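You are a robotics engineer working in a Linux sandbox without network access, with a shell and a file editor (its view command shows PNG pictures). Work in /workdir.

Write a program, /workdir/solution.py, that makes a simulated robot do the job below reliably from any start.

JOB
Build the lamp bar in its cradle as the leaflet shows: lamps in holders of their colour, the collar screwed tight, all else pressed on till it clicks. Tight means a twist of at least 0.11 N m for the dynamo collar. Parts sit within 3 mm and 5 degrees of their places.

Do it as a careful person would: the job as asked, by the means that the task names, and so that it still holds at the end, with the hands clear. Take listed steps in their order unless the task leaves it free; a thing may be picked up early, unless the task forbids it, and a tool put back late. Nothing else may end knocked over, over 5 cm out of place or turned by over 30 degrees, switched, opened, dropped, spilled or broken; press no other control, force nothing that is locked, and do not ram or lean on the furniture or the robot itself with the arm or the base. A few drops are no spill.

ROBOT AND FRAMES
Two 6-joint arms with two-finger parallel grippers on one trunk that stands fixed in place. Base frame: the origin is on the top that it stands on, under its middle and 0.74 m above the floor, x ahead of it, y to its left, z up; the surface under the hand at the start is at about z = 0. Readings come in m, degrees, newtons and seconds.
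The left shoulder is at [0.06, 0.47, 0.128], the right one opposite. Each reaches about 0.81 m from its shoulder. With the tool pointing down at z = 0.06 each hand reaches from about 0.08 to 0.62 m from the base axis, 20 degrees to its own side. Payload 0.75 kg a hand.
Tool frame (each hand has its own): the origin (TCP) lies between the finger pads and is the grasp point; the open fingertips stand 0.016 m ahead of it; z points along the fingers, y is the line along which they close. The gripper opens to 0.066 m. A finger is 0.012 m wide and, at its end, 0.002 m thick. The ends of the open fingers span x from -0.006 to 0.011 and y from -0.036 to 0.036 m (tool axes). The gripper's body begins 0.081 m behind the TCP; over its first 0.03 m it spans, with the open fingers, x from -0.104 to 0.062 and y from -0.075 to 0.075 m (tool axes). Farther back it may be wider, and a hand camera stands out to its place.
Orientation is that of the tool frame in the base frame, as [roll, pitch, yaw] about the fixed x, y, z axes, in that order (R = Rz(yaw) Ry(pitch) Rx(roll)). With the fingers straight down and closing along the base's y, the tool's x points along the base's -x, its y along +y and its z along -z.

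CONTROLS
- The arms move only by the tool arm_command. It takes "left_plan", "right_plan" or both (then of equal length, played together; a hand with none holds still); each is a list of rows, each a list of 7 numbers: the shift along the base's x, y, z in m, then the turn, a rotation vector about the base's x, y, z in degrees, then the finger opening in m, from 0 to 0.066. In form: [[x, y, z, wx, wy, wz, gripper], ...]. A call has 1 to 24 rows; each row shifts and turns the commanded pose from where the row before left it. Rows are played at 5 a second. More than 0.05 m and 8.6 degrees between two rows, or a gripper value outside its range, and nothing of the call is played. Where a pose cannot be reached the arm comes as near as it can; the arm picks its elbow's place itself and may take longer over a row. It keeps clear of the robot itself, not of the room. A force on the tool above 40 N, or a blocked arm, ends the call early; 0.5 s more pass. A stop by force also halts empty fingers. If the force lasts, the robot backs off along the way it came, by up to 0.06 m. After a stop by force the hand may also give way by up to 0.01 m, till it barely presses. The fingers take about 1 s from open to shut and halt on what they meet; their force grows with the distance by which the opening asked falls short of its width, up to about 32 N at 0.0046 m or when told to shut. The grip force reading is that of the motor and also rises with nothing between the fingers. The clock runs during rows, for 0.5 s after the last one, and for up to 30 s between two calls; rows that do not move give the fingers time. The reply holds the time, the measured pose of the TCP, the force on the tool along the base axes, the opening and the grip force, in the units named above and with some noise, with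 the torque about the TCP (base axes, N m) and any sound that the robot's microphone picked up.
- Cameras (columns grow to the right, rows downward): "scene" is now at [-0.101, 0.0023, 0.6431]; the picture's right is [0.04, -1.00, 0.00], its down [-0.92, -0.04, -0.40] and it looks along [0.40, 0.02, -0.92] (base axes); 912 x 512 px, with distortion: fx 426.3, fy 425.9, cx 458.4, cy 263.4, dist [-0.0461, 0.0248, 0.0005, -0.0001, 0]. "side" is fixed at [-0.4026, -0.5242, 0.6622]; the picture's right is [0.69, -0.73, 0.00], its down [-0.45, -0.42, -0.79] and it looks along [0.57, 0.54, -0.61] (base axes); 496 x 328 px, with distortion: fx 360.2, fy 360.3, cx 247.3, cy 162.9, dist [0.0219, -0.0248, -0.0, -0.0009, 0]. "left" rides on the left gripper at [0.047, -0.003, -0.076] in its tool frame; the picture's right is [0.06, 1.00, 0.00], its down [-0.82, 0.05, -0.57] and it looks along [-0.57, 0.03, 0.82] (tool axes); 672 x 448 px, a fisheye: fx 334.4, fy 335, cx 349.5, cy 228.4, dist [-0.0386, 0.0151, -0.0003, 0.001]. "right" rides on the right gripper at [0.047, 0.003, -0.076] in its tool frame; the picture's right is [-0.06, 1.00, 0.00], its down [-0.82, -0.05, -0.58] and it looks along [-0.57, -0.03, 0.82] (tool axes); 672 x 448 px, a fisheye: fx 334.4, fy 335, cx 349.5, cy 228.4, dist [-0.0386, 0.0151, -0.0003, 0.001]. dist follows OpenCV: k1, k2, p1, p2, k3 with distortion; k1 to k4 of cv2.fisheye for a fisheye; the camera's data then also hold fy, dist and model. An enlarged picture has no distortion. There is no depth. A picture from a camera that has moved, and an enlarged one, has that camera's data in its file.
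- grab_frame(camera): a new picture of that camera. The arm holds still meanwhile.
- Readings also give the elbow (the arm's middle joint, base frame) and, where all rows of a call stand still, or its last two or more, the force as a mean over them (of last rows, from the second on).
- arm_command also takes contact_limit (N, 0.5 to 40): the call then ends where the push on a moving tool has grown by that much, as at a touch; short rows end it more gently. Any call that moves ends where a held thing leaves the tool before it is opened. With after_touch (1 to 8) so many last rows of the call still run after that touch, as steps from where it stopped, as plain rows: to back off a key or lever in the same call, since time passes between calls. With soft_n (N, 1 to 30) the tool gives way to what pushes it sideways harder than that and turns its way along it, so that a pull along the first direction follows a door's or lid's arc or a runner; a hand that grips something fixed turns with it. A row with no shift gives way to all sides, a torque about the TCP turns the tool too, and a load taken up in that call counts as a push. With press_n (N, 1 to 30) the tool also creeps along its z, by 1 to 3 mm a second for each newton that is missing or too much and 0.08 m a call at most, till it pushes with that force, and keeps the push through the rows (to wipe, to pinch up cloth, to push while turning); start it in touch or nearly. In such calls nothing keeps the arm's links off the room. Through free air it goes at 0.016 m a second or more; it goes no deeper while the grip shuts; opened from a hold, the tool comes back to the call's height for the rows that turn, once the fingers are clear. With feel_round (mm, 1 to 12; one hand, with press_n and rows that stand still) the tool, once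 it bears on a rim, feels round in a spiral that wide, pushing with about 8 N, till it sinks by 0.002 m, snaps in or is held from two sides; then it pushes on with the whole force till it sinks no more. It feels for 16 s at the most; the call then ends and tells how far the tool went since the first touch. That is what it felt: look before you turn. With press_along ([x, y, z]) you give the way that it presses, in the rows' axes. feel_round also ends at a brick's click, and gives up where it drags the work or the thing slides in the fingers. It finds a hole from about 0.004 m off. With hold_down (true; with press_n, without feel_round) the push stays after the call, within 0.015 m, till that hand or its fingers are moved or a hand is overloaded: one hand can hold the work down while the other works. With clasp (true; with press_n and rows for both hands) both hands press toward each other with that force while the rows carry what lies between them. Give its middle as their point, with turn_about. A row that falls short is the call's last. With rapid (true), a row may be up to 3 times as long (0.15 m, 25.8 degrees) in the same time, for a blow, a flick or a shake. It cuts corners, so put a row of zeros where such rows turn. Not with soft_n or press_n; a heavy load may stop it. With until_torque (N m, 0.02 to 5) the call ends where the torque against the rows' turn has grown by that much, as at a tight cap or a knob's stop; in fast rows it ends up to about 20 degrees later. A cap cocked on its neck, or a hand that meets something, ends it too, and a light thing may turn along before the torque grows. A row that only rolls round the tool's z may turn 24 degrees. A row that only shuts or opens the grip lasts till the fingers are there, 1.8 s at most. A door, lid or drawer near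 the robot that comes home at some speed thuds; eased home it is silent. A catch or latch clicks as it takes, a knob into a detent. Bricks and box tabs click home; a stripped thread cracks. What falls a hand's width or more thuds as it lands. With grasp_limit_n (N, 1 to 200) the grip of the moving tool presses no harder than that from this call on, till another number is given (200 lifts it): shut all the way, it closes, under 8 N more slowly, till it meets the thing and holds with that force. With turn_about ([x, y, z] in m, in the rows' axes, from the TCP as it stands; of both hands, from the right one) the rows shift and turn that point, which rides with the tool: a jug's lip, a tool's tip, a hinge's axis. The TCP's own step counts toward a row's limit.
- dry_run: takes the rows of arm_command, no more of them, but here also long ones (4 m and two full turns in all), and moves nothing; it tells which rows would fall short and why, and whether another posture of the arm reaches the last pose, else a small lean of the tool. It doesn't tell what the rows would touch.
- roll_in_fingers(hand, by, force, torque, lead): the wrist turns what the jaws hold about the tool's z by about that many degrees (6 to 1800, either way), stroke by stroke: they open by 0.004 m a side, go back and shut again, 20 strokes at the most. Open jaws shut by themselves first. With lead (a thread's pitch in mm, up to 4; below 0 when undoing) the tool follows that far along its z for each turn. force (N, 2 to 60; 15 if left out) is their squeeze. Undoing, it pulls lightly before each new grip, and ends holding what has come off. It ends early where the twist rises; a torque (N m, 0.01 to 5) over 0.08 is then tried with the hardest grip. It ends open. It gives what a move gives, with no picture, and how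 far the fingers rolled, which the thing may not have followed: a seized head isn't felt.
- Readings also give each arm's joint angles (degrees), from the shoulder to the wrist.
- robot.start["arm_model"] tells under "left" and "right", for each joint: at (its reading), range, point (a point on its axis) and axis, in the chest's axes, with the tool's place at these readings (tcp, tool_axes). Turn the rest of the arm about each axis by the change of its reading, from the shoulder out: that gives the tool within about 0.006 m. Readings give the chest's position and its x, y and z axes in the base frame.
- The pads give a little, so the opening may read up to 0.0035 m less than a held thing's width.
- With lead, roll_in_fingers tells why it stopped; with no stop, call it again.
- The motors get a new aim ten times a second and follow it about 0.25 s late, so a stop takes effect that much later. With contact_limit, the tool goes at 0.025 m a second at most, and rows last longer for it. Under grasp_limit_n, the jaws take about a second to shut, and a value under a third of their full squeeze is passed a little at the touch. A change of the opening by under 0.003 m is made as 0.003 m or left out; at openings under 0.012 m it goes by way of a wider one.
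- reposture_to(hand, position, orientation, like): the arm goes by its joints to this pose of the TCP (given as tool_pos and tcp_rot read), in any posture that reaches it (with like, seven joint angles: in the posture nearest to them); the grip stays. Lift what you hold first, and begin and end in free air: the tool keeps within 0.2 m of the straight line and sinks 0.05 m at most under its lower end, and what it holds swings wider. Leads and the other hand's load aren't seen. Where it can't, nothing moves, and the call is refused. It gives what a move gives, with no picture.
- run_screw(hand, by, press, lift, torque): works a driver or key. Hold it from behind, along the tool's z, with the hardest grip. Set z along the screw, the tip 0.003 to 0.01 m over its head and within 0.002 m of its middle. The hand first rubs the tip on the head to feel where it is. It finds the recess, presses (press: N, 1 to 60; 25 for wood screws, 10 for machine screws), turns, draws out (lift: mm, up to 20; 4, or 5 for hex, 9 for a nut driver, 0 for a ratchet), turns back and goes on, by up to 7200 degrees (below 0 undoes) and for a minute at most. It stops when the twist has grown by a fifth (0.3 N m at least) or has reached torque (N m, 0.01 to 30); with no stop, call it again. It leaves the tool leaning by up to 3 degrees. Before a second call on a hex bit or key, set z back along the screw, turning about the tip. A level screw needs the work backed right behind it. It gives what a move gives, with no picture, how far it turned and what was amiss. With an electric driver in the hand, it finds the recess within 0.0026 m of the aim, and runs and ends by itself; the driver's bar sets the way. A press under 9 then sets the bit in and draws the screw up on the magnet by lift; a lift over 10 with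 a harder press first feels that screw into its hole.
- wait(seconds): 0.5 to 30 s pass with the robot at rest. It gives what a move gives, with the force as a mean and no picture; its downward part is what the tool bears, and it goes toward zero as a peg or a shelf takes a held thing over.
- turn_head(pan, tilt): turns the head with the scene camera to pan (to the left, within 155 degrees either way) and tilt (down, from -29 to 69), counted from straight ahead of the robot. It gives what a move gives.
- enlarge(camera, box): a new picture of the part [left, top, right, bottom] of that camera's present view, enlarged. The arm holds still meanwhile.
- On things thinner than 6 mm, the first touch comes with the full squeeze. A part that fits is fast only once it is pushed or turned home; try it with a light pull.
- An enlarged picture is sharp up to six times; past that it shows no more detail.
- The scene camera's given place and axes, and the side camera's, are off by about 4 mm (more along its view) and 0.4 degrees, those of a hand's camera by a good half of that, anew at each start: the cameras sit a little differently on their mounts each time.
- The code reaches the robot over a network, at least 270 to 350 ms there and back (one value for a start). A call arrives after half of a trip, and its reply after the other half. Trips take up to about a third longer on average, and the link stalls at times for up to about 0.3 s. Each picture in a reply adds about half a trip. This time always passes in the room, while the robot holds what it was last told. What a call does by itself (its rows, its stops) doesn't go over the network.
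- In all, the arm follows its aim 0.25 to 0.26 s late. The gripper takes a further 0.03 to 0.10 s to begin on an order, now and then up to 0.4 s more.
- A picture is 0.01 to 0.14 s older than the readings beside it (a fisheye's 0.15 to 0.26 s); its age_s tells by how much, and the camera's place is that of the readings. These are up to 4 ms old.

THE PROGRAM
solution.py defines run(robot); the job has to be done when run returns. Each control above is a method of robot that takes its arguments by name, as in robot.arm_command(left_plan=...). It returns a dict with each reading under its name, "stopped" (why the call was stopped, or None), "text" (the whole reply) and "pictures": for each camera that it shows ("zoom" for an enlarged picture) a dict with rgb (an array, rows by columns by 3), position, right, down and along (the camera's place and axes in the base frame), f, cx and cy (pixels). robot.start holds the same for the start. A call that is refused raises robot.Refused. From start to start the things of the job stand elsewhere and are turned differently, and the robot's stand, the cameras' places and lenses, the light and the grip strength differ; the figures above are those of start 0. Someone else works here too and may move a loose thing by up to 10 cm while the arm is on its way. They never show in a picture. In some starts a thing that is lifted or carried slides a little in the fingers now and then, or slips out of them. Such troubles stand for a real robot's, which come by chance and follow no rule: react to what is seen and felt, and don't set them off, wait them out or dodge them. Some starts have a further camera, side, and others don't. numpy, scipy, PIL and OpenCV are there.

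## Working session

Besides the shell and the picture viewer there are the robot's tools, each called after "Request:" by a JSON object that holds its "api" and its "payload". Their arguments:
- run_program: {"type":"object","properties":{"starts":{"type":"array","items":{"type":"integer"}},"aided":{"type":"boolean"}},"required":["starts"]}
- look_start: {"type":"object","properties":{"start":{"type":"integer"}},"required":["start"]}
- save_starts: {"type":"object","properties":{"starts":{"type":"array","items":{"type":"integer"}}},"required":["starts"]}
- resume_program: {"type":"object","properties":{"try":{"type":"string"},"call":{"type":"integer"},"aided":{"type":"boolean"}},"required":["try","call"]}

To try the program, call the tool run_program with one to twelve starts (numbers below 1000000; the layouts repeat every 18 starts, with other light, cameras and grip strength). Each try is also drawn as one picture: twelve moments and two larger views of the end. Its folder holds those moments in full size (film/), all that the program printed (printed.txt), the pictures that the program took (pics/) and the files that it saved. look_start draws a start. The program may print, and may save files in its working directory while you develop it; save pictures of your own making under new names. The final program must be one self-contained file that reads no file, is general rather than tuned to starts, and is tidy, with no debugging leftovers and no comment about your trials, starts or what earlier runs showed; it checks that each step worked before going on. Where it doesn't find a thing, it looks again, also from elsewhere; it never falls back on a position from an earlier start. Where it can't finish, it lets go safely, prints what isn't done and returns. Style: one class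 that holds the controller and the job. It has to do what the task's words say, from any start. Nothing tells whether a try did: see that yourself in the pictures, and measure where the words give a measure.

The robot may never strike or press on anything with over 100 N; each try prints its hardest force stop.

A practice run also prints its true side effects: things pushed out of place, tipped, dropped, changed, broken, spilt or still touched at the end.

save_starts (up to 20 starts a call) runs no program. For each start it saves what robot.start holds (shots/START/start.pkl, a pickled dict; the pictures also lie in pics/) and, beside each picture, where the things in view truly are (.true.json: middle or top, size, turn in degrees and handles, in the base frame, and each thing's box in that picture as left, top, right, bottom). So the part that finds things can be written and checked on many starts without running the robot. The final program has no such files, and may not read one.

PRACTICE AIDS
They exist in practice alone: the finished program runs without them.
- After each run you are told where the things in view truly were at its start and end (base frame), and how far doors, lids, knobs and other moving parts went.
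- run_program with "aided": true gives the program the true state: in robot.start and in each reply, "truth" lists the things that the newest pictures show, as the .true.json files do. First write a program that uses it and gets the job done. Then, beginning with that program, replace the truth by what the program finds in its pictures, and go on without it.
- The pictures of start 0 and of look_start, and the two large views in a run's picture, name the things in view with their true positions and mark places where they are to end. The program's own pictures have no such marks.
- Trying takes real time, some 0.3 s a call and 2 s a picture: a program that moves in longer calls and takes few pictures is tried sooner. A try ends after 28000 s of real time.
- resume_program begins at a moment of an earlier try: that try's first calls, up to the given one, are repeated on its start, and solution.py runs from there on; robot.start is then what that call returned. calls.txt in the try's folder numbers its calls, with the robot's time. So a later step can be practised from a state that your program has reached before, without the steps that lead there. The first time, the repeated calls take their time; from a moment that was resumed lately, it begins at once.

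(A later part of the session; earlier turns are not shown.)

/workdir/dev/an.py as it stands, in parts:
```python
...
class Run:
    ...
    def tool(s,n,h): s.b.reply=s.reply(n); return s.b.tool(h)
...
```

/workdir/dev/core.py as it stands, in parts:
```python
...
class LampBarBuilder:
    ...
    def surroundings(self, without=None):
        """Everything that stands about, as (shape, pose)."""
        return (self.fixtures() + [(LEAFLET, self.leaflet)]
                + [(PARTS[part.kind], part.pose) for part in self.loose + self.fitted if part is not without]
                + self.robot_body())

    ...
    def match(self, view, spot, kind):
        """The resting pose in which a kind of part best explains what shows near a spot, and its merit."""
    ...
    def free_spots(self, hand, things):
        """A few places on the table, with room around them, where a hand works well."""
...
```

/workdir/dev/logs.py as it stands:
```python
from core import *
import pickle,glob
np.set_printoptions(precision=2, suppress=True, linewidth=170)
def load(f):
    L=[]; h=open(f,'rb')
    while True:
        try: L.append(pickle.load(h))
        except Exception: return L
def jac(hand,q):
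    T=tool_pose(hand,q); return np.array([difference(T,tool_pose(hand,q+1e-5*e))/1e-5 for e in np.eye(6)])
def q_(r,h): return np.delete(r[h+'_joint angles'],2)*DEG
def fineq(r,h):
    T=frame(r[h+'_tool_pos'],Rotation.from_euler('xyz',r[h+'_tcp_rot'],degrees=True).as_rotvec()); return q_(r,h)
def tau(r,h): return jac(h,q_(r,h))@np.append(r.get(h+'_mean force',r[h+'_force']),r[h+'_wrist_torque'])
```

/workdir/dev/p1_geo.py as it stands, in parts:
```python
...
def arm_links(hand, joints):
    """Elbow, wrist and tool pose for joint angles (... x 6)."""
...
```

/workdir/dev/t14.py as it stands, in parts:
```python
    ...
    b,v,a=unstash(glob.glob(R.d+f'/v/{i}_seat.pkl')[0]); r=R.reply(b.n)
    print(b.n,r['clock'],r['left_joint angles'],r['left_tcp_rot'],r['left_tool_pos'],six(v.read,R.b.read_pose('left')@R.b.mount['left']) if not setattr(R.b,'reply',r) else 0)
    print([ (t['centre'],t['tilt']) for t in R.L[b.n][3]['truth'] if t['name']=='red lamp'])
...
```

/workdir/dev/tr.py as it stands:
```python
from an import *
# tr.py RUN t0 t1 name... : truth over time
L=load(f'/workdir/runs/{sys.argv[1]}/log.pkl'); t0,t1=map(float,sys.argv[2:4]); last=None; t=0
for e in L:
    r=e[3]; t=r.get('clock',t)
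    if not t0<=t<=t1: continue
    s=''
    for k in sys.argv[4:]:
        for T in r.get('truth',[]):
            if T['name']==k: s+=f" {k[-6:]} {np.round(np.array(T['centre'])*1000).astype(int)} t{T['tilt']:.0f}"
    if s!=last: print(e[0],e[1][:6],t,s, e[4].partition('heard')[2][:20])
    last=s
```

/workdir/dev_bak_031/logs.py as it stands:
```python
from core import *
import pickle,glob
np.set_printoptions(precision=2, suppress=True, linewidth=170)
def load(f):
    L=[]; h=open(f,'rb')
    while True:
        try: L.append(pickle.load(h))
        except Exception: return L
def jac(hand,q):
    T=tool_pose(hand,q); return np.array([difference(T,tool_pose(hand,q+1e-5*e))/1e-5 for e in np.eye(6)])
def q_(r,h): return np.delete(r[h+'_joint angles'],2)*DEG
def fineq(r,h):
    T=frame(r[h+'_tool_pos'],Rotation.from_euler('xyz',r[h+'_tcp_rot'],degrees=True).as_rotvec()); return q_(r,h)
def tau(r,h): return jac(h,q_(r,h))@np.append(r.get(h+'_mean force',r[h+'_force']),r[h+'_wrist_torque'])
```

```bash
sleep 20; grep -v -E "lamp" /tmp/st.txt | awk '{$1=substr($1,1,2) substr($1,9); print}' | sort -k2,2 -k6,6 | cut -c1-100
```

```text
356 blinker r 60 s r417 q3 88 low 2 bear 5 F 12 off [0.1 0.5] tilt 1 ok
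320 blinker r 52 s r462 q3 128 low 4 bear 5 F 12 off [ 1.1 -0.5] tilt 2 ok
324 blinker r 60 s r474 q3 63 low 1 bear 6 F 12 off [-0. 0.9] tilt 0 ok
325 blinker r 52 s r492 q3 117 low 2 bear 5 F 12 off [-0. -1.] tilt 1 ok
323 blinker r 60 s r495 q3 93 low 2 bear 3 F 4 off [-3. 0.7] tilt 2 FAIL
323 blinker r 60 s r496 q3 93 low 2 bear 3 F 4 off [-2. 0.7] tilt 1 FAIL
323 blinker r 60 s r496 q3 93 low 2 bear 5 F 12 off [-1. 0.7] tilt 1 ok
352 blinker r 60 s r500 q3 94 low 1 bear 6 F 17 off [-0. -0.2] tilt 0 ok
351 blinker r 60 s r502 q3 92 low 2 bear 5 F 12 off [-2. 0.9] tilt 1 ok
357 blinker r 60 s r503 q3 92 low 1 bear 3 F 4 off [-2. 0.8] tilt 2 FAIL
357 blinker r 60 s r504 q3 92 low 1 bear 3 F 4 off [-2. 0.8] tilt 1 FAIL
357 blinker r 60 s r504 q3 92 low 2 bear 5 F 12 off [-1. 0.8] tilt 1 ok
324 cap r 60 s r514 q3 114 low 1 bear 10 F 29 off [nan nan] tilt None ok
325 cap r 60 t r537 q3 94 low 2 bear 5 F 12 off [nan nan] tilt None ok
352 cap r 60 s r541 q3 106 low 1 bear 7 F 17 off [nan nan] tilt None ok
323 cap r 60 s r542 q3 75 low 1 bear 5 F 12 off [nan nan] tilt None ok
356 collar r 0 t r467 q3 84 low 9 bear 3 F 1 off [ 1.1 -0.5] tilt 0 ok
320 collar r 0 s r518 q3 65 low 8 bear 3 F 1 off [1.1 0.5] tilt 0 ok
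324 collar r 0 s r521 q3 66 low 12 bear 3 F 1 off [ 1. -0.1] tilt 0 ok
323 collar r 0 s r548 q3 52 low 11 bear 3 F 1 off [1. 0.7] tilt 0 ok
325 collar r 0 t r548 q3 49 low 9 bear 4 F 1 off [1. 1.] tilt 0 ok
352 collar r 0 t r551 q3 50 low 9 bear 3 F 1 off [ 1. -0.2] tilt 1 ok
351 collar r 0 t r553 q3 47 low 7 bear 3 F 1 off [1. 0.9] tilt 0 ok
357 collar r 0 s r556 q3 49 low 11 bear 3 F 1 off [-0. 0.8] tilt 0 ok
324 dynamo l 45 s r445 q3 85 low 1 bear 5 F 12 off [-0. -0.1] tilt 0 ok
356 dynamo r 60 t r453 q3 134 low 2 bear 6 F 12 off [ 0.1 -1.5] tilt 1 ok
325 dynamo l 40 t r481 q3 104 low 2 bear 5 F 12 off [ 1. -1.] tilt 0 ok
320 dynamo r 60 s r511 q3 120 low 2 bear 6 F 17 off [ 0.1 -0.5] tilt 1 ok
323 dynamo r 60 s r539 q3 111 low 2 bear 6 F 17 off [-0. -0.3] tilt 1 ok
352 dynamo r 60 t r541 q3 106 low 3 bear 5 F 12 off [-0. 0.8] tilt 1 ok
351 dynamo r 45 t r544 q3 101 low 1 bear 6 F 17 off [ 0. -0.1] tilt 0 ok
357 dynamo r 45 t r547 q3 101 low 1 bear 6 F 17 off [-0. 0.8] tilt 1 ok
324 lens l 60 s r284 q3 159 low 3 bear 6 F 12 off [ 1. -0.1] tilt 1 ok
320 lens l 52 s r290 q3 155 low 3 bear 4 F 7 off [ 1.1 -1.5] tilt 1 ok
320 lens l 52 s r291 q3 159 low 3 bear 4 F 8 off [ 2.1 -1.5] tilt 0 FAIL
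320 lens l 52 s r326 q3 157 low 2 bear 4 F 7 off [ 0.1 -1.5] tilt 1 ok
324 lens l 40 t r326 q3 114 low 3 bear 3 F 4 off [-0. -0.1] tilt 2 FAIL
324 lens l 40 t r328 q3 107 low 5 bear 4 F 7 off [-0. -0.1] tilt 1 ok
323 lens l 60 s r332 q3 158 low 3 bear 4 F 7 off [ 1. -0.3] tilt 0 ok
352 lens l 52 s r336 q3 154 low 6 bear 6 F 7 off [ 1. -0.2] tilt 2 ok
325 lens l 60 s r338 q3 158 low 3 bear 5 F 7 off [-1. -2.] tilt 1 ok
324 lens l 52 s r356 q3 150 low 5 bear 2 F 4 off [-1. 0.8] tilt 0 FAIL
324 lens l 52 s r358 q3 149 low 3 bear 6 F 12 off [-1. -2.2] tilt 1 ok
320 lens r 40 t r361 q3 101 low 2 bear 6 F 12 off [1.1 0.5] tilt 0 ok
324 lens r 40 t r364 q3 100 low 2 bear 6 F 12 off [1. 0.9] tilt 1 ok
323 lens l 45 s r367 q3 143 low 4 bear 6 F 12 off [-0. -0.3] tilt 1 ok
352 lens l 45 s r369 q3 134 low 4 bear 5 F 12 off [-0. -0.2] tilt 0 ok
325 lens l 45 s r375 q3 135 low 2 bear 5 F 12 off [-1. -1.] tilt 0 ok
320 lens l 40 t r376 q3 84 low 3 bear 5 F 12 off [ 0.1 -0.5] tilt 1 ok
325 lens r 60 s r392 q3 148 low 2 bear 5 F 12 off [-1. 1.] tilt 1 ok
323 lens r 60 s r394 q3 148 low 5 bear 4 F 7 off [1. 0.7] tilt 1 ok
320 lens r 40 t r395 q3 110 low 5 bear 4 F 7 off [0.1 1.5] tilt 1 ok
352 lens r 60 s r396 q3 149 low 3 bear 5 F 12 off [-0. -0.2] tilt 0 ok
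323 lens l 52 s r400 q3 141 low 5 bear 5 F 12 off [-0. -1.3] tilt 1 ok
324 lens r 40 t r402 q3 92 low 2 bear 6 F 12 off [-1. -0.2] tilt 1 ok
325 lens l 60 s r407 q3 130 low 2 bear 5 F 12 off [-0. -0.] tilt 2 ok
352 lens l 45 s r409 q3 88 low 4 bear 5 F 12 off [-0. -0.2] tilt 0 ok
320 lens r 60 s r432 q3 91 low 2 bear 5 F 12 off [ 0.1 -1.5] tilt 1 ok
324 lens r 52 s r432 q3 135 low 2 bear 6 F 17 off [ 0. -1.1] tilt 1 ok
325 lens r 40 t r434 q3 82 low 2 bear 3 F 4 off [-0. -0.] tilt 3 FAIL
323 lens r 40 t r436 q3 74 low 2 bear 7 F 17 off [-1. -0.3] tilt 2 ok
325 lens r 40 t r436 q3 72 low 4 bear 5 F 12 off [-1. -0.] tilt 2 ok
352 lens r 40 t r440 q3 83 low 3 bear 5 F 12 off [-0. -0.2] tilt 2 ok
323 lens r 52 s r463 q3 127 low 9 bear 5 F 12 off [ 1. -0.3] tilt 1 ok
325 lens r 52 t r468 q3 69 low 2 bear 6 F 12 off [-0. -1.] tilt 2 ok
352 lens r 40 t r473 q3 74 low 4 bear 5 F 12 off [ 1. -1.2] tilt 2 ok
320 propeller r 0 t r511 q3 67 low 2 bear 14 F 31 off [ 10.1 -18.5] tilt 2 ok
320 propeller r 0 t r515 q3 71 low 2 bear 17 F 31 off [ 9.1 -13.5] tilt 1 FAIL
320 propeller r 0 t r516 q3 64 low 1 bear 16 F 31 off [-12.9 -0.5] tilt 5 FAIL
320 propeller r 0 t r517 q3 60 low 2 bear 3 F 4 off [-14.9 0.5] tilt 9 FAIL
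324 propeller r 0 t r518 q3 59 low 2 bear 14 F 31 off [-17. 0.7] tilt 6 ok
325 propeller r 0 t r544 q3 45 low 1 bear 12 F 29 off [-16. 1.] tilt 3 ok
325 propeller r 0 t r545 q3 43 low 3 bear 3 F 4 off [-17. 2.] tilt 2 FAIL
323 propeller r 0 t r548 q3 51 low 2 bear 10 F 23 off [-17. 2.8] tilt 2 ok
352 propeller r 45 t r548 q3 53 low 1 bear 11 F 23 off [-14. 2.7] tilt 0 ok
```

```bash
cd /workdir/dev; export OMP_NUM_THREADS=1; python an.py hold 032_start0 032_start3 032_start4 032_start5 035_start1 035_start2 035_start6 035_start7 > /tmp/h.txt; grep -E "bar|blinker" /tmp/h.txt | cut -c1-130; python - <<'EOF'
import re,numpy as np
np.set_printoptions(precision=2,suppress=True)
D={}
for l in open('/tmp/h.txt'):
    m=re.match(r'\S+ (\w) (.{11}) err\(sight,y,x\) \[(.*?)\] prior \[(.*?)\] tilt (\d+) (\d+) view (\d+)',l)
    if m: D.setdefault(m[2].split()[-1],[]).append([*map(float,m[3].split()),*map(float,m[4].split()),int(m[5]),int(m[6])])
for k,v in D.items():
    v=np.array(v); print(k,len(v),'mean',v.mean(0),'sd',v.std(0),'max',abs(v).max(0))
EOF
```

```text
032_start0 bar [ 4.73 -2.79  0.    0.    0.   -0.06]
035_hold r blinker     err(sight,y,x) [ 0.2 -0.   0.2] prior [ 2.2 -0.6  1.7] tilt 1 0 view 74 [-0.5 -0.  -0. ]
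032_start3 bar [-2.02 -1.32  0.    0.    0.   -0.1 ]
033_hold r blinker     err(sight,y,x) [ 0.5  1.1 -0.5] prior [-1.3  1.1  1.7] tilt 0 1 view 82 [0. 0. 0.]
037_hold r blinker     err(sight,y,x) [ 1.6  1.6 -0.7] prior [ 1.2  1.5 -0.9] tilt 0 2 view 83 [0. 0. 0.]
041_hold r blinker     err(sight,y,x) [ 1.6  1.7 -1.2] prior [ 1.3  1.2 -1.1] tilt 1 2 view 83 [0. 0. 0.]
032_start4 bar [0.   2.29 0.   0.   0.   0.56]
039_hold r blinker     err(sight,y,x) [-0.5  0.6  0.4] prior [ 0.7  0.4 -0.3] tilt 1 1 view 83 [ 0.   -0.23  0.  ]
032_start5 bar [ 2.35 -4.18  0.    0.    0.   -0.1 ]
047_hold r blinker     err(sight,y,x) [-1.3 -1.1  0.2] prior [ 0.5 -1.3  0.2] tilt 1 1 view 76 [ 0.05 -0.   -0.  ]
035_start1 bar [3.22 2.72 0.   0.   0.   0.42]
035_hold r blinker     err(sight,y,x) [ 1.7  0.9 -0.1] prior [1.  0.5 0.1] tilt 1 0 view 82 [0. 0. 0.]
035_start2 bar [ 3.48 -0.03  0.    0.    0.    0.42]
033_hold r blinker     err(sight,y,x) [-1.4  1.9 -0.5] prior [-1.2  1.7  0.3] tilt 1 1 view 82 [0. 0. 0.]
035_start6 bar [-5.84  5.44  0.    0.    0.   -0.21]
038_hold r blinker     err(sight,y,x) [-1.1 -0.7 -0.1] prior [-0.1 -0.3 -0.4] tilt 1 1 view 85 [ 0.    0.28 -0.  ]
035_start7 bar [5.97 2.42 0.   0.   0.   0.2 ]
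032_hold r blinker     err(sight,y,x) [ 1.   2.1 -0.6] prior [-0.1  1.7 -0.2] tilt 2 0 view 82 [0. 0. 0.]
036_hold r blinker     err(sight,y,x) [ 0.9  2.1 -1. ] prior [ 0.9  2.4 -1.1] tilt 1 2 view 83 [0. 0. 0.]
040_hold r blinker     err(sight,y,x) [ 1.5  2.  -0.8] prior [ 1.7  1.9 -0.4] tilt 0 1 view 83 [0. 0. 0.]
dynamo 10 mean [ 0.37 -0.23 -0.52 -0.59 -0.31 -0.12  3.4   2.7 ] sd [1.31 0.83 0.93 1.23 0.64 1.49 4.5  3.69] max [ 2.1  2.   2.7  1.9  1.4  3.7 14.  13. ]
collar 8 mean [-1.55  0.7  -0.88 -0.2   0.23 -0.76  0.62  0.25] sd [0.67 0.67 0.36 0.46 0.47 0.57 0.48 0.43] max [3.2 2.2 1.3 1.  0.9 1.6 1.  1. ]
blinker 12 mean [ 0.39  1.02 -0.39  0.57  0.85 -0.03  0.83  1.  ] sd [1.14 1.06 0.49 1.03 1.08 0.89 0.55 0.71] max [1.7 2.1 1.2 2.2 2.4 1.7 2.  2. ]
lamp 48 mean [-0.03  0.09  0.29  0.3  -0.01  0.26  0.98  0.85] sd [1.   0.92 0.5  1.02 0.83 0.67 1.03 1.06] max [4.2 2.8 1.6 4.5 2.2 2.3 7.  7. ]
lens 36 mean [-0.46  0.17  0.57 -0.82  0.04  0.42  1.58  1.28] sd [0.68 0.57 0.69 0.95 0.49 0.95 1.89 1.88] max [ 1.8  1.1  2.4  3.5  1.1  2.1 10.  10. ]
```

```bash
cd /workdir/dev; export OMP_NUM_THREADS=1; sed -n 300,320p ../runs/035_start6/calls.txt; python - <<'EOF'
from an import *
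R=Run('035_start7')
for n in (389,390,391,392): print(n, R.tool(n,'left')[:3,3]*1000, R.L[n][3]['left_force'])
R=Run('035_start6'); b=R.b
print(b.furniture['bar'][:3,3])
for n in range(301,317):
    r=R.L[n][3]
    if 'clock' in r: print(n,R.L[n][1],r['clock'],r['right_joint angles'])
print([ (h,np.round(np.array(b.free_spots(h,b.surroundings()))[:,:2]*1000)) for h in SIDE])
EOF
```

```text
300 1138.9 s arm_command
301 1140.5 s arm_command
302 1146.8 s arm_command
303 1148.1 s reposture_to
304 1151.3 s arm_command
305 1157.0 s arm_command
306 1158.6 s arm_command
307 1158.9 s enlarge
308 1160.7 s arm_command
309 1161.9 s arm_command
310 1163.2 s arm_command
311 1164.2 s arm_command
312 1165.4 s arm_command
313 1166.8 s arm_command
314 1168.3 s arm_command
315 1169.8 s arm_command
316 1177.3 s arm_command
389 [ 278.37 -122.46   57.55] [-0.6, 5.1, 9.8]
390 [ 277.59 -122.14   57.42] [-0.2, 4.8, 9.5]
391 [ 276.4  -121.5    54.36] [-2.0, 2.2, -2.1]
392 [ 276.12 -121.69   69.33] [-0.4, 0.5, -4.1]
[ 0.11 -0.01  0.  ]
301 arm_command 1140.5 [4.7, -16.4, 0.0, 96.1, -0.2, 89.5, 0.5]
302 arm_command 1146.8 [4.7, -16.4, 0.0, 96.1, -0.2, 89.5, 0.5]
303 reposture_to 1148.1 [4.7, -16.4, 0.0, 96.1, -0.2, 89.5, 0.5]
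304 arm_command 1151.3 [4.7, -16.4, 0.0, 96.1, -0.2, 89.5, 0.5]
305 arm_command 1157.0 [71.5, 43.6, 0.0, 51.8, -25.1, 47.6, 38.9]
306 arm_command 1158.6 [71.5, 48.7, 0.0, 58.5, -31.5, 37.5, 47.2]
308 arm_command 1160.7 [71.1, 49.1, 0.0, 60.7, -32.8, 34.8, 48.3]
309 arm_command 1161.9 [71.1, 49.4, 0.0, 60.9, -33.3, 34.2, 48.9]
310 arm_command 1163.2 [71.1, 50.3, 0.0, 61.6, -34.8, 32.8, 50.9]
311 arm_command 1164.2 [71.1, 50.4, 0.0, 61.6, -34.7, 33.0, 50.5]
312 arm_command 1165.4 [71.1, 50.4, 0.0, 61.6, -35.0, 32.9, 50.8]
313 arm_command 1166.8 [71.1, 47.6, 0.0, 59.7, -31.2, 36.9, 46.1]
314 arm_command 1168.3 [71.1, 47.5, 0.0, 59.6, -31.3, 36.7, 46.1]
315 arm_command 1169.8 [71.1, 44.9, 0.0, 57.1, -27.6, 41.2, 41.7]
316 arm_command 1177.3 [6.0, -15.3, 0.0, 94.6, 0.1, 90.1, 0.4]
[('left', array([[  0., 120.],
       [-80., 120.],
       [-40., 180.],
       [ 20., 220.]])), ('right', array([[   0., -120.],
       [ -80., -120.],
       [ -40., -180.],
       [ -80., -240.]]))]
```

View /workdir/runs/035_start6/film.png

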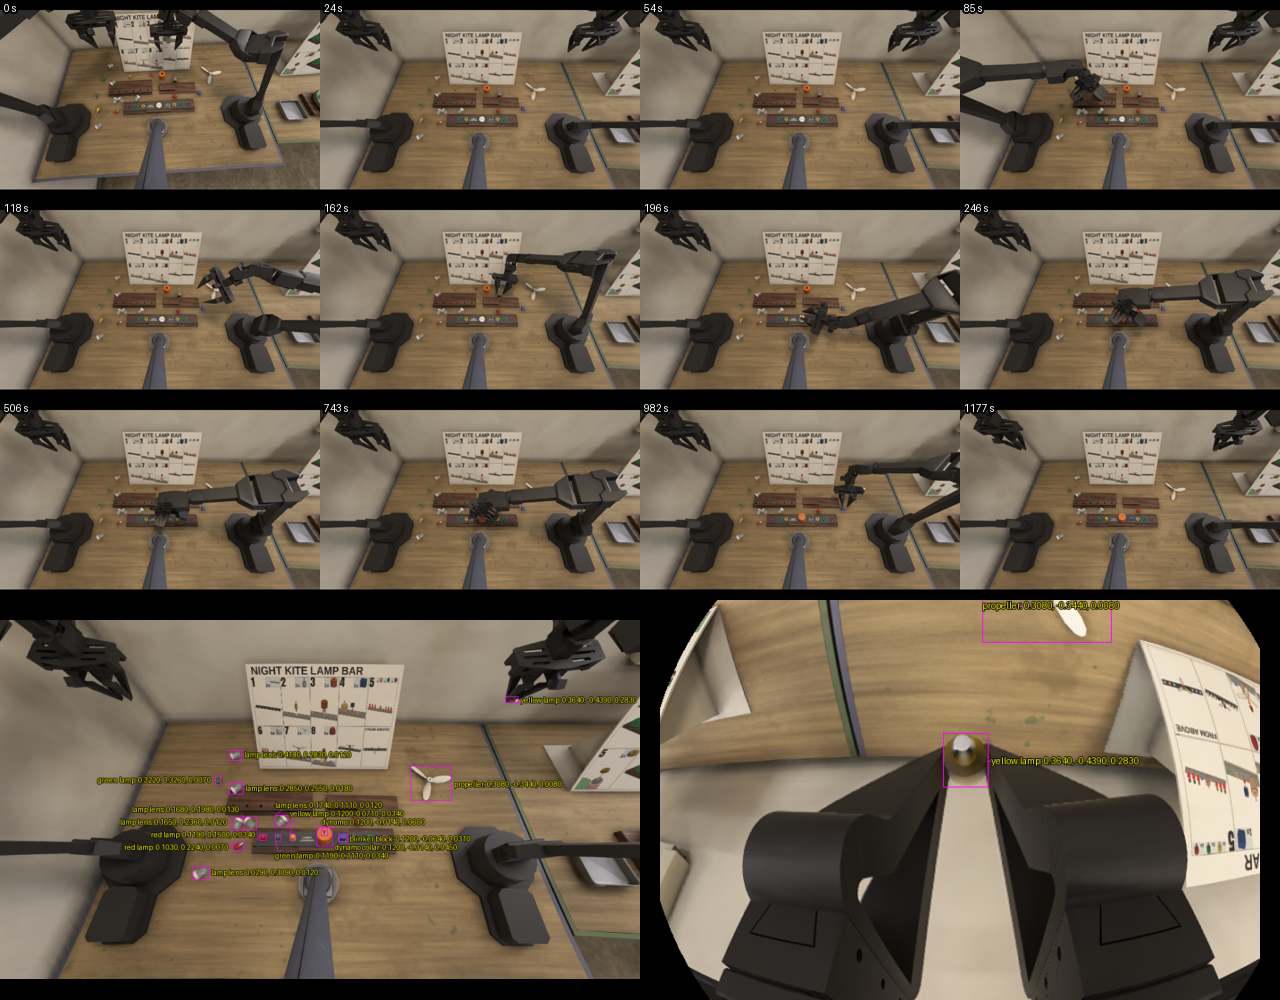

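```bash
cd /workdir/runs; for s in 1 2 6 7; do grep -E "rolled|inseat" 035_start$s/trace.txt | cut -c1-150; echo; done; sed -n '/== lens \[218.7/,/== lens \[160.3/p' 035_start2/trace.txt | cut -c1-140;  sed -n '/== lens \[220.9/,/== lens \[190/p' 035_start2/trace.txt | cut -c1-140; sed -n '/== blinker/,/== yellow/p' 035_start1/trace.txt | grep -v -E "bear|lower|seat" | cut -c1-140
```

```text
  336 rolled 559.0 None [273.4  40.2  50.2] 
  417 rolled 399.0 None [273.7  39.7  53.2] 
  455 rolled 128.0 the twist at the wrist rose to the torque asked for [274.2  34.8  69.7] 
  506 rolled 18.0 the twist at the wrist rose to the torque asked for [270.3  39.9  58.4] 
  #28 inseat scene collar [-0.7 -0.5  0.9  0.4 -1.9 -0. ] 1.45
  #30 inseat scene blinker [-0.1 -0.1  0.5 -1.9  2.1  0. ] 0.76

  331 rolled 482.0 None [273.5  36.3  60.3] 
  412 rolled 544.0 None [274.1  34.5  64. ] 
  445 rolled 64.0 the twist at the wrist rose to the torque asked for [273.2  36.3  63.8] 
  490 rolled 19.0 the twist at the wrist rose to the torque asked for [275.7  35.2  73.8] 
  #28 inseat scene collar [-0.5  0.1  0.2  0.5 -1.2  0. ] 1.41
  #69 inseat scene lens [ 0.3 -0.4  3.4 -5.9 -3.4 -0. ] 0.28
  #71 inseat scene lens [-0.  -0.4  3.9 -8.8 -3.   0. ] 0.32
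  #84 inseat scene lens [ 0.3 -0.3  3.6 -2.2 -6.3 -0. ] 0.36

  314 rolled 1020.0 None [113.2  -8.3  67.9] 
  371 rolled 64.0 the twist at the wrist rose to the torque asked for [113.6  -7.7  57.7] 
  418 rolled 13.0 the twist at the wrist rose to the torque asked for [113.3  -7.9  50.4] 
  #31 inseat scene collar [-1.3 -0.   4.4 -0.1  0.1  0. ] 1.31
  506 rolled -392.0 None [114.1  -8.1  54.2] 
  557 rolled 373.0 the twist at the wrist rose to the torque asked for [115.5  -5.7  73.5] 
  597 rolled 13.0 the twist at the wrist rose to the torque asked for [117.8  -5.7  67.1] 
  #32 inseat scene collar [-1.4  0.2  3.5 -0.2 -0.2  0. ] 1.31
  670 rolled -301.0 it has come off its thread and is still held [112.8  -7.6  82.9] 
  743 rolled 301.0 the twist at the wrist rose to the torque asked for [114.9  -7.7  45.6] 
  797 rolled 5.0 the twist at the wrist rose to the torque asked for [112.8  -7.6  54.9] 
  #33 inseat scene collar [-1.3 -0.2  4.1 -0.2 -0.3  0. ] 1.29
  878 rolled -400.0 None [111.2  -7.2  55.2] 
  930 rolled 403.0 the twist at the wrist rose to the torque asked for [113.7  -6.3  72.9] 
  966 rolled 8.0 the twist at the wrist rose to the torque asked for [116.   -5.3  75.5] 
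  #34 inseat scene collar [-1.1  0.4  2.8 -0.  -0.8 -0. ] 1.32

  328 rolled 720.0 None [275.8  38.1  70. ] 
  402 rolled 353.0 the twist at the wrist rose to the torque asked for [274.4  38.5  60.2] 
  434 rolled 1.0 the twist at the wrist rose to the torque asked for [274.2  37.2  66.3] 
  #28 inseat scene collar [-0.8 -0.2  1.2 -0.3 -1.3  0. ] 1.42

  949 == lens [218.7 332.5  12.3] left 0.858 lean 52 cam side 16  False
  #68 sight left lens [ 2.5  1.6  0.  -0.1 -0.  -0.9] 1.34
  965 lower 12.0 [ -0.3   0.8 -15.6] [ 0.5 -0.3  3.3]
  966 lower 12.0 [  0.1   1.  -16.4] [ 0.2 -0.4  2.2]
  967 lower 12.0 [  0.2   0.9 -16.3] [ 0.7 -0.7  1.5]
  968 lower 12.0 [  0.3   0.9 -16.3] [-0.4  0.   2.1]
  969 lower 12.0 [  0.4   0.9 -16.2] [-0.8 -1.1  2.7]
  970 down [  0.5   0.9 -28.1] [ 0.2 -0.3  1.9]
  972 shut 0.0 [ -0.1   0.6 -28.9]
lens: the lens is not between the fingers as it should be
  980 board [37.9 10.5 14.  14.  14.3]
  #69 inseat scene lens [ 0.3 -0.4  3.4 -5.9 -3.4 -0. ] 0.28
  980 == lens [464.6 -24.2  12.1] left 2.185 lean 52 cam side 9  False
  #70 sight left lens [-0.2 -0.3  0.7 -0.1  0.  -0.6] 1.33
  1000 lower 12.0 [-0.4 -2.4  1.8] [-6.1  4.7  0.8]
  1001 lower 12.0 [-0.4 -1.7 -0.1] [-5.2  5.4  0.8]
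  1002 down [ 0.3  0.6 -0.3] [-4.7  5.2  1.6]
  1004 shut 23.8 [-0.8  1.5 -1.1]
  1006 bring 0.326 [ 51.    5.3 141.5 -57.1 -25.7  32.3]
lens: reposture_to was refused: it found no way there; nothing moved
  1022 lower 6.0 [ 0.2  0.3 -1.3] [-0.4 -1.2  1.6]
  1023 bear 1 16.008 [ 0.1  0.8 -1.  -0.1 -0.1  0.2] [ 0.5 -1.2  1.4] 23.8 
  1024 bear 1 12.673 [ 0.1  0.3  0.7  0.  -0.1  0.1] [-0.9  7.8  2.9] 23.8 
  1025 bear 1 12.624 [ 0.3 -0.1  2.4 -0.1 -0.1  0.1] [0.2 1.8 6.9] 23.8 
  1033 board [37.2 10.8 12.2 12.9 14.5]
  #71 inseat scene lens [-0.  -0.4  3.9 -8.8 -3.   0. ] 0.32
  #72 found scene lens [0. 0. 0. 0. 0. 0.] 1.31 [160.26 118.23  12.34]
  1033 == lens [160.3 118.2  12.3] left 1.144 lean 45 cam side 16  False
  1129 == lens [220.9 334.1  12.4] left 0.754 lean 60 cam side 16  False
  #83 sight left lens [-0.6 -0.2  0.5  0.2  0.   0.5] 1.36
  1142 lower 12.0 [ 0.8  0.1 -2.1] [ 0.3 -0.1  1.9]
  1143 down [  1.    0.6 -14.5] [ 0.7 -0.4  2.5]
  1146 shut 17.2 [  1.1   1.9 -15.4]
lens: the lens is not between the fingers as it should be
  1153 board [35.  13.5 16.9 11.2 14.2]
  #84 inseat scene lens [ 0.3 -0.3  3.6 -2.2 -6.3 -0. ] 0.36
  1153 == lens [190.9 198.3  12.2] left 1.614 lean 75 cam side 16  [163.3 118.8  12.3]
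  513 == blinker [ 373.6 -386.5    6.6] right 4.001 lean 90 cam side 16  [ 156.2 -110.3    6.6]
  #29 sight right blinker [0. 0. 0. 0. 0. 0.] 0.09
blinker: the blinker is not where it was
  533 board [42.7 13.  13.6 11.5 15.5]
  #31 found scene blinker [0. 0. 0. 0. 0. 0.] 1.74 [ 447.8  -374.11    6.7 ]
  533 == blinker [ 447.8 -374.1    6.7] right 3.069 lean 60 cam side 16  False
  #32 sight right blinker [-0.4 -0.3  0.5 -0.1  0.   0.7] 1.81
  559 down [-0.5 -0.2 -0.2] [ 0.8 -0.7  2.4]
  561 shut 16.8 [-0.7 -0.4 -0.1]
  563 bring 2.037 [ 85.9  36.2  93.3 111.1 -66.3 -58.7]
  #35 hold right blinker [ 0.7  0.4 -0.3  0.2 -0.4 -0. ] [0. 0. 0.]
  573 try 0 0 [ 1. -0. -0.]
CHECKPOINT s03 183
  cpu 85
  590 == yellow lamp [315.4 308.6   7.2] left 1.468 lean 60 cam side 16  False
```

```bash
cd /workdir/dev; export OMP_NUM_THREADS=1; python tr.py 035_start6 300 970 'dynamo collar' | cut -c1-80 | head -30; python - <<'EOF'
from an import *
R=Run('035_start2'); b=R.b
for n,e in R.L.items():
    r=e[3]; t=r.get('clock',0)
    if 960<t<967 or 1139<t<1144 or 1005<t<1018:
        q=np.delete(r['left_joint angles'],2)*DEG; el,w,T=arm_links('left',q)
        print(n,e[1],t,(q/DEG).round(1),'aim',(e[5][0]['left']/DEG).round(1),'wrist',((w-SHOULDER['left'])*1000).round(),'tcp',((T[:3,3]-SHOULDER['left'])*1000).round(),'x',T[:3,0].round(1),e[4].split('|')[-1][:0],re_:=e[4][e[4].find(']')+1:][:230])
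EOF
grep -n -B2 -A2 -i refus ../runs/035_start2/calls.txt | head
```

```text
113 roll_i 313.8  collar [120 -14  46] t0 
120 roll_i 370.8  collar [120 -14  45] t0 
135 roll_i 505.9  collar [120 -14  48] t0 
141 roll_i 556.7  collar [120 -14  45] t0 
158 roll_i 670.0  collar [119 -13  47] t0 
159 arm_co 671.3  collar [120 -13  47] t0 
165 roll_i 742.8  collar [120 -13  45] t0 
172 roll_i 796.6  collar [120 -14  45] t0 
180 roll_i 877.6  collar [120 -13  48] t0 
186 roll_i 930.1  collar [120 -14  45] t0 
394 arm_command 961.4 [ -1.9 -22.8 157.7  42.8  55.8  55. ] aim [ -2.1 -23.3 158.6  43.3  55.3  55.8] wrist [151.   5.  88.] tcp [ 149. -108.  -77.] x [-0.1 -0.8  0.6]  
396 arm_command 964.7 [ -2.  -20.3 158.6  44.2  53.6  52.3] aim [ -2.6 -15.6 159.6  47.2  50.5  47. ] wrist [152.   5.  78.] tcp [ 148. -107.  -87.] x [-0.1 -0.8  0.6]  
397 arm_command 965.8 [ -2.  -20.  158.6  44.3  53.6  52. ] aim [ -2.7 -15.3 159.8  47.6  50.1  46.4] wrist [152.   5.  77.] tcp [ 148. -107.  -88.] x [-0.1 -0.8  0.6]  
398 arm_command 966.8 [ -2.1 -20.  158.7  44.4  53.6  52. ] aim [ -2.7 -15.2 159.7  47.4  50.2  46.4] wrist [152.   6.  77.] tcp [ 148. -107.  -88.] x [-0.1 -0.8  0.6]  
424 arm_command 1006.0 [42.3 40.9 71.1 36.6 45.6 83.6] aim [42.6 38.9 70.9 36.7 45.8 84. ] wrist [ 385. -350.   75.] tcp [ 391. -471.  -84.] x [-0.5 -0.7  0.5]  
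425 arm_command 1010.1 [ 47.2  10.1 108.6 -42.5   7.3  78.5] aim [ 51.   -2.7 139.4 -78.6 -21.4  55.5] wrist [ 255. -275.  141.] tcp [ 379. -384.   29.] x [-0.7 -0.1 -0.7]  
427 arm_command 1012.7 [ 47.7  26.5  71.3 -40.9  36.1  96.4] aim [ 83.3  37.3  75.6 -15.5 102.4 -18.6] wrist [ 326. -359.  201.] tcp [ 483. -416.   91.] x [-0.6 -0.5 -0.6]  
428 reposture_to 1014.4 [ 47.8   7.7 109.  -36.7   7.7  67.2] aim [ 83.3  37.3  75.6 -15.5 102.4 -18.6] wrist [ 247. -272.  154.] tcp [ 371. -386.   46.] x [-0.7 -0.  -0.7]  
501 arm_command 1141.9 [  7.4 -20.8 158.1  37.2  46.2  65.9] aim [  7.4 -20.3 158.3  38.1  45.4  64.5] wrist [152. -20.  81.] tcp [ 150. -107.  -98.] x [-0.1 -0.9  0.4]  
502 arm_command 1143.0 [  7.6 -20.5 158.2  37.4  45.9  65.6] aim [  6.9 -16.7 159.5  41.5  42.   59.9] wrist [152. -20.  80.] tcp [ 149. -108. -100.] x [-0.1 -0.9  0.4]  
```

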